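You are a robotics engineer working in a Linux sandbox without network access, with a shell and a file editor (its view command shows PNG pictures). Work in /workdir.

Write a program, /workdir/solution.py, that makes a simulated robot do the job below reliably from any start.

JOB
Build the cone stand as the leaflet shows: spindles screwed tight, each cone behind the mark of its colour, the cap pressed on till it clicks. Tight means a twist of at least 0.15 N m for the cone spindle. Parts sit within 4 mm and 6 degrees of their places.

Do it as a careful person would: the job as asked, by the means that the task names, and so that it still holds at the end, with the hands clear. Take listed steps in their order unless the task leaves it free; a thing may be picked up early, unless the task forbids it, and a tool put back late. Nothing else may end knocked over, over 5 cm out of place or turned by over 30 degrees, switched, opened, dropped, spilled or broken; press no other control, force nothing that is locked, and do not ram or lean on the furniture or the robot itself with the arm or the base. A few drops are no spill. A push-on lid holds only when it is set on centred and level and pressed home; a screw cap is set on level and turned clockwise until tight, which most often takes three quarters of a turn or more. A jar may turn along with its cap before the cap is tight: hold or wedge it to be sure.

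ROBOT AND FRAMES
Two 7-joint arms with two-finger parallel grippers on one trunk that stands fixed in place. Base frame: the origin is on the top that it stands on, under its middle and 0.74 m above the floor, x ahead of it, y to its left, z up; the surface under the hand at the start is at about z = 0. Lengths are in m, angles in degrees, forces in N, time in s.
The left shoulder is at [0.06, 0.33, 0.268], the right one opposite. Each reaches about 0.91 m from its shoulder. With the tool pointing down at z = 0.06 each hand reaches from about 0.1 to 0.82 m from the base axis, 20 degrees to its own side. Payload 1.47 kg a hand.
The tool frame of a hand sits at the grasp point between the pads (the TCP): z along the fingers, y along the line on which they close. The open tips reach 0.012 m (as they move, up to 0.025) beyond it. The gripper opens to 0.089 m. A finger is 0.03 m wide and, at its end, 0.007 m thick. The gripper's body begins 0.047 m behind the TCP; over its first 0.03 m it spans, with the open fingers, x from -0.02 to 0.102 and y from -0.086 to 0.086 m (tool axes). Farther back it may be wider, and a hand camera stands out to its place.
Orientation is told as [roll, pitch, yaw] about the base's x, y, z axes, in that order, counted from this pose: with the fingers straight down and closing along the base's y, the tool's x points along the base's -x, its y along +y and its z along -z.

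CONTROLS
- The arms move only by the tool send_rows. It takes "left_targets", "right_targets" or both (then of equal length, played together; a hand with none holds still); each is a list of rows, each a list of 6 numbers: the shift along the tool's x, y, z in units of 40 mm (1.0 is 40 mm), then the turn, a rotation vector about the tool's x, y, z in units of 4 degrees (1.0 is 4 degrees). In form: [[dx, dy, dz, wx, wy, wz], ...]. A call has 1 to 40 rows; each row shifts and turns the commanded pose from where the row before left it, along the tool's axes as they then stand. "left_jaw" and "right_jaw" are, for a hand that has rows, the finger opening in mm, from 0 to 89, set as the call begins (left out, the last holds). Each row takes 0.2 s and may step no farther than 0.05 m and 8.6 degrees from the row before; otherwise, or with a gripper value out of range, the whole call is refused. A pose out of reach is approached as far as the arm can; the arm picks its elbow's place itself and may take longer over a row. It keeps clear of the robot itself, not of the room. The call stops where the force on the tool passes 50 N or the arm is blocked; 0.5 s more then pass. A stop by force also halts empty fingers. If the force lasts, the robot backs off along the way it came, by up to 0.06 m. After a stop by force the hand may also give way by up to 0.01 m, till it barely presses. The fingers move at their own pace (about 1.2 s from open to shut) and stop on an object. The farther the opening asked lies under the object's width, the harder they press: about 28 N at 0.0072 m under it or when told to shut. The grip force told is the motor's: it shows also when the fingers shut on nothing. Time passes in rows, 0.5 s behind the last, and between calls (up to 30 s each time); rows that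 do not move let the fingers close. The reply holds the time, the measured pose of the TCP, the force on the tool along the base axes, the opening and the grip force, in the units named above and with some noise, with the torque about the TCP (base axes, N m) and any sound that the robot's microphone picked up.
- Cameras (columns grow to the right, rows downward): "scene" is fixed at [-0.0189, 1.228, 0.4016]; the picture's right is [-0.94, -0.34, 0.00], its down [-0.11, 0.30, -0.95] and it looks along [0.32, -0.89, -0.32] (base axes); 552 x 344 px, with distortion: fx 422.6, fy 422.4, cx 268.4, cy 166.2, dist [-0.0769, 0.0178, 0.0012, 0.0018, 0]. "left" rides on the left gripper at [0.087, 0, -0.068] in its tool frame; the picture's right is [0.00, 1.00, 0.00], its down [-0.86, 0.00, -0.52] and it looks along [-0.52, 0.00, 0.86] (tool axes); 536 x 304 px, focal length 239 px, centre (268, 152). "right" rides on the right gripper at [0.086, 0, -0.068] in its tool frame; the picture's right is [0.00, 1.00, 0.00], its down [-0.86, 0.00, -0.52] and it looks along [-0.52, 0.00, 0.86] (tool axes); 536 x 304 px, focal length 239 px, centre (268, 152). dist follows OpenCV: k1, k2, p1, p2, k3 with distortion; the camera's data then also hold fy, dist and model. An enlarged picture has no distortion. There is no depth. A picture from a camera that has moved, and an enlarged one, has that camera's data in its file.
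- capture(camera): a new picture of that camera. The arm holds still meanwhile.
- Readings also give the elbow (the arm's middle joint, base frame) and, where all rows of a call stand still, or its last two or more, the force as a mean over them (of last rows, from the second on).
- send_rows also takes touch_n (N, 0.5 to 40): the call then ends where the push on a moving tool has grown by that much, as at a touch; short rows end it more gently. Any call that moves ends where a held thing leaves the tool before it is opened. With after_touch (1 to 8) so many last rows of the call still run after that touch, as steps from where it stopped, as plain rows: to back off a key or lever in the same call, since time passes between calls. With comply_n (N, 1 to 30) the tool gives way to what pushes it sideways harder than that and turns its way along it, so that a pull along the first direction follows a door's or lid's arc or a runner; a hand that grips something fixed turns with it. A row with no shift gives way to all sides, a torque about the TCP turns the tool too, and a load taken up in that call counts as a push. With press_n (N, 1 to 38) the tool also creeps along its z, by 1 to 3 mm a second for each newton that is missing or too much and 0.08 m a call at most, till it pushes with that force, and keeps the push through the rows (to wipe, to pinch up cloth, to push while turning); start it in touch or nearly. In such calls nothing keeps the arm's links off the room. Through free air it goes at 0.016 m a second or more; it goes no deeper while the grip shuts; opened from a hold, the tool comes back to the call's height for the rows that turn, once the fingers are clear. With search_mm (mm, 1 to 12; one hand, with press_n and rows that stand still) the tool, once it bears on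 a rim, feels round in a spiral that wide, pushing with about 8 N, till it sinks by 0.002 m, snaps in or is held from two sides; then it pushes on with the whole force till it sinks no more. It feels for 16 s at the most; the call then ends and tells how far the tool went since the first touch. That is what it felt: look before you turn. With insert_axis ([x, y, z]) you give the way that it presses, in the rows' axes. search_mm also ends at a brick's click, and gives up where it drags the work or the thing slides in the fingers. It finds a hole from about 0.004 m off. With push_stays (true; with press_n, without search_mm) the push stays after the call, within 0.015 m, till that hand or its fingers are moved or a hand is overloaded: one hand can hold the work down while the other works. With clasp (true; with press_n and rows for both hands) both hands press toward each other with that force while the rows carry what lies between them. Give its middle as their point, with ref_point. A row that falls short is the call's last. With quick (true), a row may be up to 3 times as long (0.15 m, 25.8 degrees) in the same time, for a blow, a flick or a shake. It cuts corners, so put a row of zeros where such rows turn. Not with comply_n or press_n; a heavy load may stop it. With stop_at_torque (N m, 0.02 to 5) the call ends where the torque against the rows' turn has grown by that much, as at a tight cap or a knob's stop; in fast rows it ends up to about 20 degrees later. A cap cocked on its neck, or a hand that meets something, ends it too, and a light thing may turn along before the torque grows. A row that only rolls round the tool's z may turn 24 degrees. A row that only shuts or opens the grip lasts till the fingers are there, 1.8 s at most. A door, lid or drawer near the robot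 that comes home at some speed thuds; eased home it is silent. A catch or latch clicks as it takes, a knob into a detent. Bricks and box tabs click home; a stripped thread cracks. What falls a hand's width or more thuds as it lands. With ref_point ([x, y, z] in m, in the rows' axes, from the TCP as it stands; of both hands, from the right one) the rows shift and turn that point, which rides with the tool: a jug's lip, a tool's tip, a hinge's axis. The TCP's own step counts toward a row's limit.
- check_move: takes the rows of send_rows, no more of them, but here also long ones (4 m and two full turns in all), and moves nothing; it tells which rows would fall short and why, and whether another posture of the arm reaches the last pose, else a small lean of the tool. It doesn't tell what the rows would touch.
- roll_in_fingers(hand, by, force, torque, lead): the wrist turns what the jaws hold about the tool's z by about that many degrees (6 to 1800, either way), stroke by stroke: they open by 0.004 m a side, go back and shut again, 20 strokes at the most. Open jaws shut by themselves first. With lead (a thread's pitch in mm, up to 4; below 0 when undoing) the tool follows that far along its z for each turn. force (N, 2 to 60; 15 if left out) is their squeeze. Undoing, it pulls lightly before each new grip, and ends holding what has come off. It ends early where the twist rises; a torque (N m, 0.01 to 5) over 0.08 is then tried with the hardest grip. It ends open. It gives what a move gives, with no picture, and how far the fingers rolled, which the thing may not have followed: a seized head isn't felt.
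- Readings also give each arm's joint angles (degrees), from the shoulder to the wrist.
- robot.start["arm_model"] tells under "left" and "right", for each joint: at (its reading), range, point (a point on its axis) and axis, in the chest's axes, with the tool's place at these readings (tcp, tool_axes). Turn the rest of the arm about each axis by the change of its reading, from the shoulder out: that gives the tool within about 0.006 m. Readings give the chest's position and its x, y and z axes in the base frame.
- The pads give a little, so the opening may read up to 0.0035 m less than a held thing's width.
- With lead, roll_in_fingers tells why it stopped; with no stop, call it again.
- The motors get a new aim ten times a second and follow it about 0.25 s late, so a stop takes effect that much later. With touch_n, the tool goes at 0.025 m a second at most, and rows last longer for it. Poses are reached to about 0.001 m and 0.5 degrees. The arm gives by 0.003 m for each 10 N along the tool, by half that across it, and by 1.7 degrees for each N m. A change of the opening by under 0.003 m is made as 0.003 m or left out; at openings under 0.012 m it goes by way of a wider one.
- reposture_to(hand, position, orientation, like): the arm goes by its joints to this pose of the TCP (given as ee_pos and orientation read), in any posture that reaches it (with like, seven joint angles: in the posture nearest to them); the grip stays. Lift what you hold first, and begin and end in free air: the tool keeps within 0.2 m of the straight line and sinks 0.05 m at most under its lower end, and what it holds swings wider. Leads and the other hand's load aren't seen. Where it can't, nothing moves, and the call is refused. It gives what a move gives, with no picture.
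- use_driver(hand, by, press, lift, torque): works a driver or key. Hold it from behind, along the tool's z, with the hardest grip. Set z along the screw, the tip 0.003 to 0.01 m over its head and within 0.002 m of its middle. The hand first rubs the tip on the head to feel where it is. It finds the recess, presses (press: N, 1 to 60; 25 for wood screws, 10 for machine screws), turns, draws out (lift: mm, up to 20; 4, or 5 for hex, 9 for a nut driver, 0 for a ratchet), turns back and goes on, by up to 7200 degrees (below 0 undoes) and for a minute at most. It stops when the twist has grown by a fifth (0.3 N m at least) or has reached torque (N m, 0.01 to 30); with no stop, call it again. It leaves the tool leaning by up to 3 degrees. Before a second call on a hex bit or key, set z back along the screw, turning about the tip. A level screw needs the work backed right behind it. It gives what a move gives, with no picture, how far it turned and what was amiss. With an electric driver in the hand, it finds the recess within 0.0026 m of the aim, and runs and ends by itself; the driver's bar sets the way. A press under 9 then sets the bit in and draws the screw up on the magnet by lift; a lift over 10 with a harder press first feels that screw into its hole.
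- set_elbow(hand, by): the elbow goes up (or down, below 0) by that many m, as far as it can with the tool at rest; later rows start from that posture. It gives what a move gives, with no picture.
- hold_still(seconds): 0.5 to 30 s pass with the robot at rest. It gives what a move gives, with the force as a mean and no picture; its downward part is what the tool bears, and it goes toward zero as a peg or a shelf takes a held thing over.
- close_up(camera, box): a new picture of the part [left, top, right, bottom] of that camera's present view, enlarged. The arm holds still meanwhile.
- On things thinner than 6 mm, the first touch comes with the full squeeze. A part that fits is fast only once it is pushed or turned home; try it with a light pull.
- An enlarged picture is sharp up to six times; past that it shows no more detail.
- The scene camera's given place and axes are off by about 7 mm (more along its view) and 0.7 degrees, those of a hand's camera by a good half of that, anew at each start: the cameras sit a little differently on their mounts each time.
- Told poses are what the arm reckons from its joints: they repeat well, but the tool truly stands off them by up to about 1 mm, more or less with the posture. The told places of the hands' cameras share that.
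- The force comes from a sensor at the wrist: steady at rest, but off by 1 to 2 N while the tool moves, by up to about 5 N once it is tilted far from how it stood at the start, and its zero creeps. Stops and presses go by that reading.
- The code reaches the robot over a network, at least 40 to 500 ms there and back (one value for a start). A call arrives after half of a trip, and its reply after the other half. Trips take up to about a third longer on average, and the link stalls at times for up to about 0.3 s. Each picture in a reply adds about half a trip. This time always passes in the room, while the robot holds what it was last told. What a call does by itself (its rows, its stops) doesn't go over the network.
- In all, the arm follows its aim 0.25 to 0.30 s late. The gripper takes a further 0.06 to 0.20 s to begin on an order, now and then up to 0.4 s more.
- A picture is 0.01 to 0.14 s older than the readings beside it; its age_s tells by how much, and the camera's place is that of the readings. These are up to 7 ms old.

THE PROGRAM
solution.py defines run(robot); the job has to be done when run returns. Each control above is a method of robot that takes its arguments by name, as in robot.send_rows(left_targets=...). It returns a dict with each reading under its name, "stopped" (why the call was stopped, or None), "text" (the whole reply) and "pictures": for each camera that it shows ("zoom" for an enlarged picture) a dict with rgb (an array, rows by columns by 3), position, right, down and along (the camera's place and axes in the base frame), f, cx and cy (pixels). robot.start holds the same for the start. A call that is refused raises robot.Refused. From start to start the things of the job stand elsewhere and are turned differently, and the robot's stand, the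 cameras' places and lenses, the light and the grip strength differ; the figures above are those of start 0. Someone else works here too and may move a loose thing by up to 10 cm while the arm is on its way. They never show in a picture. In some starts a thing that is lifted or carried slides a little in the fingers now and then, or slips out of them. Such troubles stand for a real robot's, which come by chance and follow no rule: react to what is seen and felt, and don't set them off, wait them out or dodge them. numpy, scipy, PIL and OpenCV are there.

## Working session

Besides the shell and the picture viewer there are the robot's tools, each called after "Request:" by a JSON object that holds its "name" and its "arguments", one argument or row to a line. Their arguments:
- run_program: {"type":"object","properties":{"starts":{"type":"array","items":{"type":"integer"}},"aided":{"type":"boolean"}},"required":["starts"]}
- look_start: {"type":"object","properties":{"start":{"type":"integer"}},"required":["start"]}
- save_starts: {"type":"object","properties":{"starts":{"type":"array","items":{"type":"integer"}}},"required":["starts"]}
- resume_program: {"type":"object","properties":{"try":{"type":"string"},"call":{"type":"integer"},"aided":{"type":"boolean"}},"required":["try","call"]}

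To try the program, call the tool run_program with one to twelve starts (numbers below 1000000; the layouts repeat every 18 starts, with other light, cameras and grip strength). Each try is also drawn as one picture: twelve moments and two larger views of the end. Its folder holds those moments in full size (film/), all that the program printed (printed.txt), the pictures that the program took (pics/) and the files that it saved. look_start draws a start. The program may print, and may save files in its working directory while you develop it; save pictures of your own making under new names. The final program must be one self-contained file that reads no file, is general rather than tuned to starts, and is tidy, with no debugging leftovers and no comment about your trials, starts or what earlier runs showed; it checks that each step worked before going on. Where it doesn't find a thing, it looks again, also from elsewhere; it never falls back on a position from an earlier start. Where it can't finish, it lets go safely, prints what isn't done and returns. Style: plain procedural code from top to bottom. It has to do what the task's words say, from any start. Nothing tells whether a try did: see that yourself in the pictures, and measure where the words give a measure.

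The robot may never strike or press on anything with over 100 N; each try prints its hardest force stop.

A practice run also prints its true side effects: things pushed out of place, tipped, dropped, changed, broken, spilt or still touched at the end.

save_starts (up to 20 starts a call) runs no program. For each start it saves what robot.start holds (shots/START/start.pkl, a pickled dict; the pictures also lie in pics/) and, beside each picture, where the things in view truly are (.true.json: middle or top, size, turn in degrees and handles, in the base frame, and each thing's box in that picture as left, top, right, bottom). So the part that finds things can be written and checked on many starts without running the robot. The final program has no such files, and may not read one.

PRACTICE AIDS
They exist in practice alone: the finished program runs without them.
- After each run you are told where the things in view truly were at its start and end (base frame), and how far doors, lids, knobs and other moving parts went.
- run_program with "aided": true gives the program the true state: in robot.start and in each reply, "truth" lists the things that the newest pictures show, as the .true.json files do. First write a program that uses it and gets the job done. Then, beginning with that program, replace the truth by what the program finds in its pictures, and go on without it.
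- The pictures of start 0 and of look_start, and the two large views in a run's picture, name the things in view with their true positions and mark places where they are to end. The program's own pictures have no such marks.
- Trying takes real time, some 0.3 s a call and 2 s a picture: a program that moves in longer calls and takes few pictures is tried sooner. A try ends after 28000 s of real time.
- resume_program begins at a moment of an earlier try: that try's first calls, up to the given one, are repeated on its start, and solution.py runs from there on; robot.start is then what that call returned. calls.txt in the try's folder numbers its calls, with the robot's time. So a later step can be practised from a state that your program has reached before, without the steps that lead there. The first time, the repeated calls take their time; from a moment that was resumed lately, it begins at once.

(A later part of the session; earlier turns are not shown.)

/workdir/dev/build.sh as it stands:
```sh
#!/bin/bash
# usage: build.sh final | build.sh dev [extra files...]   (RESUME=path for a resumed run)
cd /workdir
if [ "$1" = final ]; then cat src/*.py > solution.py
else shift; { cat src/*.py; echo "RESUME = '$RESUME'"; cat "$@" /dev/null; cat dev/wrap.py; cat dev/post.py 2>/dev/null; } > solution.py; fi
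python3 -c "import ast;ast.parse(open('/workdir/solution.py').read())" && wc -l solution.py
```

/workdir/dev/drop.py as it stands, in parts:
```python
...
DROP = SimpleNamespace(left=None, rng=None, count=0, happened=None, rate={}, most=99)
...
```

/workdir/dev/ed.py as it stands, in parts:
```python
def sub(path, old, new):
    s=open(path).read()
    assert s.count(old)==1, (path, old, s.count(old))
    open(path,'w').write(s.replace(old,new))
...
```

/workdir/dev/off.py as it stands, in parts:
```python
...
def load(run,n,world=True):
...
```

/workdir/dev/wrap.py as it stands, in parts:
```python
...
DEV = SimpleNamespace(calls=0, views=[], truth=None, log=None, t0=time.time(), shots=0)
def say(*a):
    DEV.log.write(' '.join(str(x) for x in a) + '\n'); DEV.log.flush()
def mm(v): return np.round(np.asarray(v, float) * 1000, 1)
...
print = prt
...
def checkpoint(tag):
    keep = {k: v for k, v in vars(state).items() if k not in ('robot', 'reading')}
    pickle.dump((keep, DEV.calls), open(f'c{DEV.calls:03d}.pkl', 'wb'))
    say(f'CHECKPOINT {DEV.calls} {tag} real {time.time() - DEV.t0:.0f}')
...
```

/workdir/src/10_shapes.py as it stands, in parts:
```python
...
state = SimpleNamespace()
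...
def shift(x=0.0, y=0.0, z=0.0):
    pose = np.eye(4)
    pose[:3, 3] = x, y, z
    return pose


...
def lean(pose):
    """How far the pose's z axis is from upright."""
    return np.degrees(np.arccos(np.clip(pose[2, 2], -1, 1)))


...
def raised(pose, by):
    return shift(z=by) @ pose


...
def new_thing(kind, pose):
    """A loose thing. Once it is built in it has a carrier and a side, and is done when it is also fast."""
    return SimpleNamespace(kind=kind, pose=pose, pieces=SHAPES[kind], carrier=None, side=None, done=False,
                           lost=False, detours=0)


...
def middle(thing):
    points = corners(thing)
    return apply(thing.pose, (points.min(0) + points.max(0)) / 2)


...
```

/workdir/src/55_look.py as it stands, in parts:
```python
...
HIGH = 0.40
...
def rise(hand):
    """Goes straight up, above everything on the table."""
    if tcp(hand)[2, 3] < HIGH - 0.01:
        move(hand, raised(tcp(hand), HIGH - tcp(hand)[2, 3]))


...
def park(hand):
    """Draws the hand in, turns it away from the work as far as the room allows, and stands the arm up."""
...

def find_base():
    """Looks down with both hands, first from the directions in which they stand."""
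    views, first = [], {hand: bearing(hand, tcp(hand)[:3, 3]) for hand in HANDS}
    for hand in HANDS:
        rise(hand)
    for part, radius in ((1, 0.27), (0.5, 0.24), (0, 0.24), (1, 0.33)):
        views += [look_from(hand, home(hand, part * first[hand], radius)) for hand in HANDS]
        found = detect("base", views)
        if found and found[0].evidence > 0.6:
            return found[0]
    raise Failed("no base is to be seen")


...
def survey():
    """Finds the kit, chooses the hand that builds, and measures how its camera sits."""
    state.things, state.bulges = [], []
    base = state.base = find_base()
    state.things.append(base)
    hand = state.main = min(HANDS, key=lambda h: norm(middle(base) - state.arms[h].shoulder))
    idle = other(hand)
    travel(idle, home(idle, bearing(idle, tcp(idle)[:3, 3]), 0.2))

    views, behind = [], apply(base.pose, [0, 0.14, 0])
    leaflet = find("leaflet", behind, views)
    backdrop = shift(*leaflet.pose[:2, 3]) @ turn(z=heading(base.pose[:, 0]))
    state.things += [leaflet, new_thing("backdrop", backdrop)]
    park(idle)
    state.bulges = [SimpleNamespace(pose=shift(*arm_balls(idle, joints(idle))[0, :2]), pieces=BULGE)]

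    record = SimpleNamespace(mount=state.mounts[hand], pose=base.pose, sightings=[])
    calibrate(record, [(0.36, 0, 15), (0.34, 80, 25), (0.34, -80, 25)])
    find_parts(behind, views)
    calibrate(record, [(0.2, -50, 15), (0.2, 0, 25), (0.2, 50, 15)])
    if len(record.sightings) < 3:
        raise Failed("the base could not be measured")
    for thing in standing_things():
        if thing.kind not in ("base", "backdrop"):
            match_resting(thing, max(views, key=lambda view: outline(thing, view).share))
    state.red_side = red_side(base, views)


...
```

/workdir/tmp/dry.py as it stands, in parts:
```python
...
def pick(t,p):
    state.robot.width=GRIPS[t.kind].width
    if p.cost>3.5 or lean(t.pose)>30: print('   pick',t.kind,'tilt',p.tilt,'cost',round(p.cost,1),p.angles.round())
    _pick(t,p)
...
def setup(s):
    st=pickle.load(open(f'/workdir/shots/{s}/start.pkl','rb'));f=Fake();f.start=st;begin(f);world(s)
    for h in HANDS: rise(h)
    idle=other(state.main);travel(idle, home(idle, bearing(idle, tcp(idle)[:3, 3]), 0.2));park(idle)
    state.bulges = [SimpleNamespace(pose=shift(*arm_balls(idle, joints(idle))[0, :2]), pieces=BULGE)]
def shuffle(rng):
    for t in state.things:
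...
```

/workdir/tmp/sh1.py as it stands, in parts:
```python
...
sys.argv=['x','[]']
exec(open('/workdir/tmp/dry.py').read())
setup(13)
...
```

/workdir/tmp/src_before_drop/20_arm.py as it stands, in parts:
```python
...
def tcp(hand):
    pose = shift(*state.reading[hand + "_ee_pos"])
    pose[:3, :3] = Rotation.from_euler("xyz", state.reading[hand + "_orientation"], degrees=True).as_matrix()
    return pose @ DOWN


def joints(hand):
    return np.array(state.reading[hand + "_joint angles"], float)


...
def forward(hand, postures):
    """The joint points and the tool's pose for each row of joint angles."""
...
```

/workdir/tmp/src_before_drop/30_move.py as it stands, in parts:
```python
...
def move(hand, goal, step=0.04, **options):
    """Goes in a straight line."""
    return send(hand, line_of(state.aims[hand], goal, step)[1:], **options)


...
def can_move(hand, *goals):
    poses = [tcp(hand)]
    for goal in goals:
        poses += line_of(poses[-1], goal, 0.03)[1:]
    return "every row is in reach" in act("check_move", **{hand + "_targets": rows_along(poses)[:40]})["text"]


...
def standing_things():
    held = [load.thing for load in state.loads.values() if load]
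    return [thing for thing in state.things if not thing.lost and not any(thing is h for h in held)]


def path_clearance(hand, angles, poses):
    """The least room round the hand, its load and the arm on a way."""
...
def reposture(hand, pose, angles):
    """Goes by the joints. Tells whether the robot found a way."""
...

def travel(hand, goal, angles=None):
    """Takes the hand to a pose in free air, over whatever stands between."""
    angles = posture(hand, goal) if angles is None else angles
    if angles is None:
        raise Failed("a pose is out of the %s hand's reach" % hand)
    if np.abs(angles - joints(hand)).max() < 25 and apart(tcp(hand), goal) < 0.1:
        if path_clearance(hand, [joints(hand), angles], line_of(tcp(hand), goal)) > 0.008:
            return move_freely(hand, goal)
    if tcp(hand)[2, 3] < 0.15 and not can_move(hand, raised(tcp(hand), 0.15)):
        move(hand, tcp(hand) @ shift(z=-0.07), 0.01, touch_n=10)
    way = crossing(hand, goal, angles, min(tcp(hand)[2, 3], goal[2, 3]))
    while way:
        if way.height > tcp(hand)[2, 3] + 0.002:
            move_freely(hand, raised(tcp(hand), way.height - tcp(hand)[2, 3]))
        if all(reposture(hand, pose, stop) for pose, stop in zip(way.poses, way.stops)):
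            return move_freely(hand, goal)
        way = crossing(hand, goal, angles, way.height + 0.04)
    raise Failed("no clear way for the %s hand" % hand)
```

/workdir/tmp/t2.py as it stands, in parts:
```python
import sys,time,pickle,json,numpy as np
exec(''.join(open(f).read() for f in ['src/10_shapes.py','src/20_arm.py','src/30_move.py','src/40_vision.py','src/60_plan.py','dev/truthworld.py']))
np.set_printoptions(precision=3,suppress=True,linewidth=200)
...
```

```bash
cd /workdir && grep -n "no clear way" runs/022_start89/log.txt | head -3; n=$(grep -n "no clear way" runs/022_start89/log.txt | head -1 | cut -d: -f1); sed -n "$((n-22)),$((n+4))p" runs/022_start89/log.txt | sed -E 's/ +/ /g; s/head pan.*//' | cut -c1-330; echo; n=$(grep -n "did not get where" runs/022_start73/log.txt | head -1 | cut -d: -f1); sed -n "$((n-14)),$((n+14))p" runs/022_start73/log.txt | sed -E 's/ +/ /g; s/head pan.*//' | cut -c1-330; cat tmp/o1.txt
```

```text
452:NOTE no clear way for the left hand
465:PRINT no clear way for the left hand
467:PRINT no clear way for the left hand
#476 t762 send_r l {targets: 1, jaw: 0.0} p[ 47.3 158.3 29.8] F[0.4, -0.2, 0.3] M[0.06, 0.18, -0.03] g23.9 q[114 -45 -70 181 -41 43 86] 
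#477 t765 send_r l {targets: 9, touch_n: 15} p[ 47.4 158.3 70.2] F[0.2, -0.3, -1.1] M[0.05, 0.06, -0.01] g23.9 q[109 -60 -59 180 -35 59 88] 
#479 t766 send_r l {targets: 1} p[ 47.4 159. 104.1] F[0.4, -0.3, -1.0] M[0.05, 0.09, -0.01] g23.9 q[109 -69 -52 177 -30 69 91] 
NOTE drop bar at [ 41.2 159.9 82.3]
#480 t768 send_r l {targets: 2, jaw: 35.9} p[ 48. 158.2 153.9] F[0.5, -0.4, -0.4] M[0.06, 0.1, -0.01] g35.5 q[112 -75 -44 172 -22 78 94] 
#481 t769 send_r l {targets: 3} p[ 48. 158.3 153.7] F[0.6, -0.2, -0.2] M[0.03, 0.1, 0.0] g35.5 q[112 -74 -44 172 -22 78 94] 
#482 t771 send_r l {targets: 1, jaw: 0.0} p[ 48. 158.3 153.6] F[0.5, -0.3, -0.3] M[0.04, 0.1, 0.0] g0.0 q[112 -74 -44 172 -22 78 94] 
PRINT the bar slipped out of the fingers
#483 t773 send_r l {targets: 6} p[ 48.4 158.2 233.9] F[0.2, -0.4, -0.5] M[0.05, 0.07, -0.02] g0.0 q[118 -75 -34 160 -13 89 98] 
#484 t775 send_r l {targets: 5} p[ 48.9 158.7 400.7] F[0.4, -0.7, -0.8] M[0.1, 0.1, -0.02] g0.0 q[126 -63 -24 130 -2 106 104] 
#485 t777 send_r l {targets: 1, jaw: 89.0} p[ 48.8 158.6 400.7] F[0.1, -0.6, -0.6] M[0.08, 0.04, -0.02] g88.7 q[126 -63 -24 130 -2 106 104] 
#486 t778 send_r l {targets: 3} p[ 48.5 158.7 511.5] F[0.1, -0.2, -0.5] M[0.03, 0.06, 0.0] g88.7 q[130 -50 -22 104 2 118 107] 
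#487 t783 repost l {like: [112, -40, 0, 101, 0, 118, -54]} p[-13.3 148.8 510.7] F[0.3, -0.6, -0.1] M[0.09, 0.06, 0.0] g88.7 q[109 -40 1 101 1 118 -56] 
#488 t784 send_r l {targets: 4} p[-12.8 149.2 386.1] F[0.3, -0.3, 0.1] M[0.06, 0.05, 0.0] g88.7 q[109 -53 1 131 1 102 -56] 
#492 t788 repost l {like: [113, -63, 0, 134, 0, 109, -119]} p[ 9.8 205.3 385.7] F[0.4, -0.6, -0.2] M[0.09, 0.08, 0.01] g88.7 q[ 112 -64 0 134 0 109 -119] 
#493 t789 send_r l {targets: 1} p[ 9.8 205.2 385.9] F[0.4, -0.5, -0.1] M[0.07, 0.07, 0.01] g88.7 q[ 112 -64 0 134 0 109 -119] 
#497 t795 repost l {like: [82, -52, 0, 131, 0, 101, 56]} p[ 90.8 131.4 386.2] F[0.3, -0.2, -0.1] M[0.03, 0.06, 0.0] g88.7 q[ 85 -51 -2 130 -2 101 58] 
#498 t796 send_r l {targets: 1} p[ 90.7 131.5 386.1] F[0.3, -0.2, 0.0] M[0.02, 0.05, 0.01] g88.7 q[ 85 -52 -2 130 -2 101 58] 
#502 t800 repost l {like: [78, -62, 0, 134, 0, 108, 117]} p[ 87.4 191.8 386.2] F[0.2, -0.4, -0.2] M[0.06, 0.04, 0.0] g88.7 q[ 72 -62 2 134 2 109 113] 
#503 t801 send_r l {targets: 1} p[ 87.5 191.6 386.2] F[0.2, -0.4, -0.2] M[0.06, 0.04, 0.01] g88.7 q[ 72 -62 2 134 2 109 113] 
#506 t807 repost l {like: [112, -51, -1, 131, 0, 100, -56]} p[-12.7 135.9 383.4] F[0.5, -0.4, -0.2] M[0.05, 0.08, 0.0] g88.7 q[109 -50 1 131 0 100 -57] 
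#507 t809 send_r l {targets: 7} p[-12.8 135.8 133.4] F[-0.1, -0.3, -0.4] M[0.06, 0.0, 0.0] g88.7 q[109 -53 2 173 2 60 -58] 
NOTE no clear way for the left hand
#511 t813 repost l {like: [73, -74, 23, 175, 23, 79, 10]} p[ 39.5 159.8 152.4] F[0.1, -0.5, -0.2] M[0.07, 0.02, 0.0] g88.7 q[ 73 -74 24 175 23 79 11] 
#512 reposture_to {'like': [37, -94, 45, 176, 46, 97, 78]} REFUSED the robot refused: it found no way there; nothing moved
#513 t815 send_r l {targets: 4} p[ 40.2 160.5 272.9] F[0.4, -0.2, 0.0] M[0.03, 0.07, 0.01] g88.7 q[ 67 -70 15 154 15 94 10] 
#514 reposture_to {'like': [31, -80, 24, 153, 24, 104, 80]} REFUSED the robot refused: it found no way there; nothing moved

#465 t635 send_r l {targets: 8, touch_n: 5} p[131.9 227.3 66.1] F[0.1, 0.5, -0.9] M[0.0, 0.04, 0.04] g40.8 q[ 55 -15 0 165 0 68 0] 
 match o68 v144 cap sup 1.00 n 90 share 1.00 d [ 0.6 -0.4 0. ] [ 0. 0. -0.] at [109.2 259.6 0. ]
#467 t639 send_r l {targets: 15, touch_n: 5} p[116. 250. 30.5] F[0.0, 0.5, -0.8] M[-0.01, 0.03, 0.03] g40.8 q[ 55 -12 1 171 0 58 0] 
 match o69 v145 cap sup 1.00 n 90 share 1.00 d [ 0.1 -0.2 0. ] [ 0. 0. -0.] at [109.3 259.4 0. ]
#469 t640 send_r l {targets: 1, jaw: 0.0} p[116. 250. 30.5] F[0.0, 0.4, -0.8] M[0.01, 0.03, 0.02] g24.4 q[ 55 -12 1 171 0 58 0] 
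#470 t642 send_r l {targets: 9, touch_n: 15} p[116.1 249.7 35.1] F[0.1, 0.4, -1.1] M[0.01, 0.05, 0.03] g24.4 q[ 55 -13 1 171 0 60 0] left hand out of reach, approached as far as the arm can: row 2 (row 2: the arm would meet the robot's body; short by 0.004 m and 0.0 degrees)
#471 check left hand would fall short: row 1, 2, 3, 4, 5 (row 1: the arm would meet the robot's body; short by 0.03 m and 0.0 degrees; another posture of the arm reaches the last pose)
#472 t643 send_r l {targets: 1, touch_n: 10} p[119.2 245.4 42.5] F[0.0, 0.4, -0.9] M[0.01, 0.04, 0.02] g24.4 q[ 55 -14 1 170 0 62 0] 
NOTE drop cap at [112.8 255. 21. ]
#473 t644 send_r l {targets: 2, jaw: 36.4} p[119.2 245.5 42.5] F[0.1, 0.5, -0.9] M[0.0, 0.05, 0.02] g36.4 q[ 55 -14 1 170 0 62 0] 
#474 t645 send_r l {targets: 3} p[119.1 245.5 42.5] F[0.1, 0.5, -0.9] M[0.01, 0.05, 0.03] g36.4 q[ 55 -14 1 170 0 62 0] 
#475 t647 send_r l {targets: 1, jaw: 0.0} p[119.1 245.5 42.4] F[-0.1, 0.5, -0.9] M[0.0, 0.03, 0.03] g0.0 q[ 55 -14 1 170 0 62 0] 
PRINT the cap slipped out of the fingers
#476 t648 send_r l {targets: 6} p[119.2 245.4 43.5] F[-0.2, 0.5, -0.9] M[0.0, 0.02, 0.02] g0.0 q[ 55 -14 1 170 0 62 0] left hand out of reach, approached as far as the arm can: row 1 (row 1: the arm would meet the robot's body; short by 0.013 m and 0.0 degrees)
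PRINT the left hand did not get where it should (out of reach)
#477 t649 send_r l {targets: 9} p[119.2 245.4 43.5] F[-0.2, 0.6, -0.9] M[-0.01, 0.01, 0.02] g0.0 q[ 55 -14 1 170 0 62 0] left hand out of reach, approached as far as the arm can: row 1 (row 1: the arm would meet the robot's body; short by 0.04 m and 0.0 degrees)
#478 check left hand would fall short: row 1, 2, 3, 4, 5, 6 (row 1: the arm would meet the robot's body; short by 0.025 m and 0.0 degrees; another posture of the arm reaches the last pose)
#479 t652 send_r l {targets: 8, touch_n: 10} p[142.5 210.7 98.5] F[0.0, 0.6, -1.0] M[0.01, 0.04, 0.03] g0.0 q[ 54 -18 1 160 0 75 -1] 
#480 t654 repost l {like: [14, -33, 0, 152, 0, 81, 0]} p[263.7 281.1 186.7] F[0.0, 0.1, -0.6] M[0.0, 0.03, 0.01] g0.0 q[ 14 -33 0 152 0 81 0] 
#481 t656 repost l {like: [-28, -49, 0, 144, 0, 87, 0]} p[261.1 438.3 294. ] F[-0.2, 0.1, -0.2] M[-0.02, -0.04, 0.0] g0.0 q[-28 -49 0 144 0 87 0] 
#482 t657 repost l {like: [-70, -64, 0, 137, 0, 92, 0]} p[128. 518.2 400.5] F[0.0, 0.4, -0.3] M[-0.05, 0.0, 0.0] g0.0 q[-70 -64 0 137 0 92 0] 
#483 t658 send_r l {targets: 1} p[128.4 518.3 400.3] F[0.2, 0.5, -0.3] M[-0.06, 0.01, 0.0] g0.0 q[-69 -64 0 137 0 92 0] 
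#484 t660 send_r l {targets: 7} p[135.4 536.6 650.6] F[0.2, 0.6, -0.5] M[-0.08, 0.01, 0.0] g0.0 q[-67 -25 -1 65 -1 125 1] 
PRINT Not done: the lower pole.
PRINT Not done: the upper pole.
PRINT Not done: the bar.
PRINT Not done: the cap.
END real 1374 calls 484 views 146
74 6 cap 180/180 z9 | det c5.9 t150 w25 sl30->52 lean98 | tip c4.3 t-55 w25 sl43->30 lean25 | fit c0.1 t0 w25 sl0->0 lean0 43s
75 8 cap 98/98 z13 | tip c8.0 t65 w25 sl33->40 lean25 | fit c0.1 t0 w25 sl0->0 lean0 18s
82 6 cap 180/180 z8 | tip c5.3 t150 w25 sl30->38 lean112 | tip c3.5 t-55 w25 sl43->30 lean25 | fit c0.1 t0 w25 sl0->0 lean0 51s
72 2 spindle 94/93 z10 | det c6.8 t-105 w22 sl23->11 lean94 | fit c4.3 t-65 w22 sl29->65 lean0 15s
86 9 upper pole 88/87 z28 | shove c9.6 | shove c5.9 | fit c8.8 t-65 w16 sl23->65 lean0 26s
```

```bash
cd /workdir && cat dev/ed.py && python3 - <<'E'
import pickle
d=pickle.load(open('/workdir/shots/0/start.pkl','rb'))
for h in ('left','right'): print(d['arm_model'][h]['range'])
E
sed -n 1,30p tmp/t3.py | cut -c1-250
```

```text
def sub(path, old, new):
    s=open(path).read()
    assert s.count(old)==1, (path, old, s.count(old))
    open(path,'w').write(s.replace(old,new))
def cut(path, start, end, new):
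    s=open(path).read()
    i=s.index(start); j=s.index(end,i) if end else len(s)
    open(path,'w').write(s[:i]+new+s[j:])
[[-175.0, 175.0], [-116.0, 118.0], [-175.0, 175.0], [-3.0, 181.0], [-175.0, 175.0], [-95.0, 178.0], [-175.0, 175.0]]
[[-175.0, 175.0], [-116.0, 118.0], [-175.0, 175.0], [-3.0, 181.0], [-175.0, 175.0], [-95.0, 178.0], [-175.0, 175.0]]
exec(open('/workdir/dev/off.py').read())
def show(p,what):
    k=p.pickup;pose=thing.pose@k.grasp
    print(f'   {thing.kind} {what} {k.hand[0]} cost {k.cost:.1f}/{p.cost:.1f} tilt {k.tilt} slant {lean(pose@DOWN):.0f} roll {np.degrees(np.arcsin(pose[2,1])):.0f} tip {apply(k.grasp,[0,0,.025])[2]*1e3:.0f} open {k.opening*1e3:.0f} q',k.angles.round(
def world(s):
    st=pickle.load(open(f'/workdir/shots/{s}/start.pkl','rb'))
    state.reading=st;state.arms={h:straight_arm(st['arm_model'][h],st['chest position']) for h in HANDS};state.loads=dict.fromkeys(HANDS)
    state.things=truth_things(s);state.base=all_of('base')[0]
    lf=all_of('leaflet')
    if lf: state.things.append(new_thing('backdrop',shift(*lf[0].pose[:2,3])@turn(z=heading(state.base.pose[:,0]))))
    state.main='left' if state.base.pose[1,3]>0 else 'right';state.red_side=1
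    state.area=kit_area()
def pick(t,p):
    global thing
    thing=t;state.loads[p.hand]=None
def set_down(h,p):
    show(p,'stand' if lean(p.goal)<5 else 'lie');thing.pose=p.goal;thing.detours+=1
if __name__=='__main__':
  for s in eval(sys.argv[1]):
    world(s)
    print('layout',s,[(t.kind,mm(middle(t)[:2]).round().tolist(),round(lean(t.pose))) for t in state.things if t.kind in('spindle','cap')]);t0=time.time()
    make_room('bar');make_room('cap')
    for kind,side in open_steps():
        try:p=take_part(kind,side)
        except Failed as e: print('   FAIL',e);continue
        if p.cost>3.2 or lean(thing.pose)>30:show(p,'direct')
        thing.pose,thing.carrier,thing.side=p.goal,carrier_of(kind),side
        if kind=='spindle':
            q=[c for c in pickups(thing) if c.hand==state.main and c.tilt==0]
            if not q or q[0].cost>3:print('      tighten',q and (round(q[0].cost,1),q[0].angles.round()))
```

```bash
cd /workdir && python3 - <<'E'
exec(open('dev/ed.py').read())
sub('src/55_look.py','''def find_base():''','''def turn_further(hand):
    """Turns a parked arm on, if there is room, so that the housing at its shoulder points away from the work."""
    way = np.linspace(joints(hand), np.r_[-130, joints(hand)[1:]], 30)
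    poses = forward(hand, way)[1]
    if path_clearance(hand, way, poses) > 0.025:
        reposture(hand, poses[-1], way[-1])


def find_base():''')
sub('src/55_look.py','''    park(idle)
''','''    park(idle)
    if norm(middle(base) - state.arms[idle].shoulder) < 0.65:
        turn_further(idle)
''')
sub('src/55_look.py','''    if tcp(hand)[2, 3] < HIGH - 0.01:
        move(''','''    if tcp(hand)[2, 3] < HIGH - 0.01:
        back_out(hand)
        move(''')
sub('src/30_move.py','''    if tcp(hand)[2, 3] < 0.15 and not can_move(hand, raised(tcp(hand), 0.15)):
        move(hand, tcp(hand) @ shift(z=-0.07), 0.01, touch_n=10)
    way =''','''    back_out(hand)
    way =''')
sub('src/30_move.py','''def travel(hand, goal, angles=None):''','''def back_out(hand):
    """Backs off along the fingers if the robot's own body keeps the hand from going straight up."""
    if tcp(hand)[2, 3] < 0.15 and not can_move(hand, raised(tcp(hand), 0.15)):
        move(hand, tcp(hand) @ shift(z=-0.07), 0.01, touch_n=10)


def travel(hand, goal, angles=None):''')
sub('tmp/dry.py','GRIPS[t.kind].width','p.width')
sub('tmp/dry.py',';park(idle)\n',';park(idle)\n    if norm(middle(state.base) - state.arms[idle].shoulder) < 0.65: turn_further(idle)\n')
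E
timeout 560 python3 tmp/dry.py "[8,10,0]" 2>&1 | tail -50
```

```text
layout 8 idle at [-81.3 498.5 650. ]
      narrow 27.5 [399.  136.  314.4]
   pick spindle tilt -105 cost 0.9 [-13. -34.  -1. 166.   3.  58.  15.]
   detour spindle 94 [121.6 108. ] 5.6
   pick spindle tilt -55 cost 2.8 [   8.   41.   54.  108.    1.   67. -120.]
   end [ 135.4 -536.7  650. ] time 71
layout 10 idle at [280.  329.9 650. ]
   pick spindle tilt -65 cost 2.7 [-119.   32.  103.  154.   -4.   35.  -88.]
   pick spindle tilt 75 cost 3.7 [  3.  20.  -3. 110.  15.  65.  33.]
   detour spindle 94 [ 441.8 -299.3] 5.7
   pick spindle tilt -65 cost 2.5 [ -88.   24.   69.  130.    4.   56. -120.]
   end [ 135.2 -536.8  650. ] time 81
layout 0 idle at [ 135.5 -536.7  650. ]
   end [135.5 536.7 650. ] time 56
```

```bash
cd /workdir && cat > dev/e_rec.py <<'E'
DROP.rate = {'dish': .2, 'spindle': .2, 'yellow cone': .25, 'red cone': .25, 'lower pole': .4, 'upper pole': .4, 'bar': .5, 'cap': .5}; DROP.most = 5
def true_of(thing, near):
    name = {'dish': 'cone dish', 'spindle': 'cone spindle', 'red cone': 'thread cone', 'yellow cone': 'thread cone', 'bar': 'thread guide bar', 'cap': 'pole cap'}.get(thing.kind, thing.kind)
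    mine = [t for t in (DEV.truth or []) if t['name'] == name]
    others = [middle(t) for t in standing_things() if t is not thing and t.kind.split()[-1] == thing.kind.split()[-1] and not t.kind.endswith('pole')]
    mine = [t for t in mine if all(norm(np.array(t['centre']) - o) > 0.015 for o in others)]
    t = min(mine, key=lambda t: norm((np.array(t['centre']) - near)[:2]), default=None)
    return t and (mm(t['centre']).tolist(), t['yaw'], t['tilt'])
def tighten(spindle): spindle.done = True
_find_part = find_part
def find_part(thing):
    checkpoint('before find ' + thing.kind)
    try: pose = _find_part(thing)
    except Failed:
        say('NOTE found nothing; truth', true_of(thing, middle(thing))); raise
    t = new_thing(thing.kind, pose)
    say('NOTE found middle', mm(middle(t)), 'lean', round(lean(pose)), 'truth', true_of(thing, middle(t)))
    return pose
_candidates = candidates
def candidates(kind, point):
    r = _candidates(kind, point)
    say('NOTE found candidates', kind, mm(point), [(mm(middle(t)).round().tolist(), round(t.evidence, 2)) for t in r])
    return r
E
dev/build.sh dev dev/drop.py dev/e_rec.py
```

```text
2380 solution.py
```

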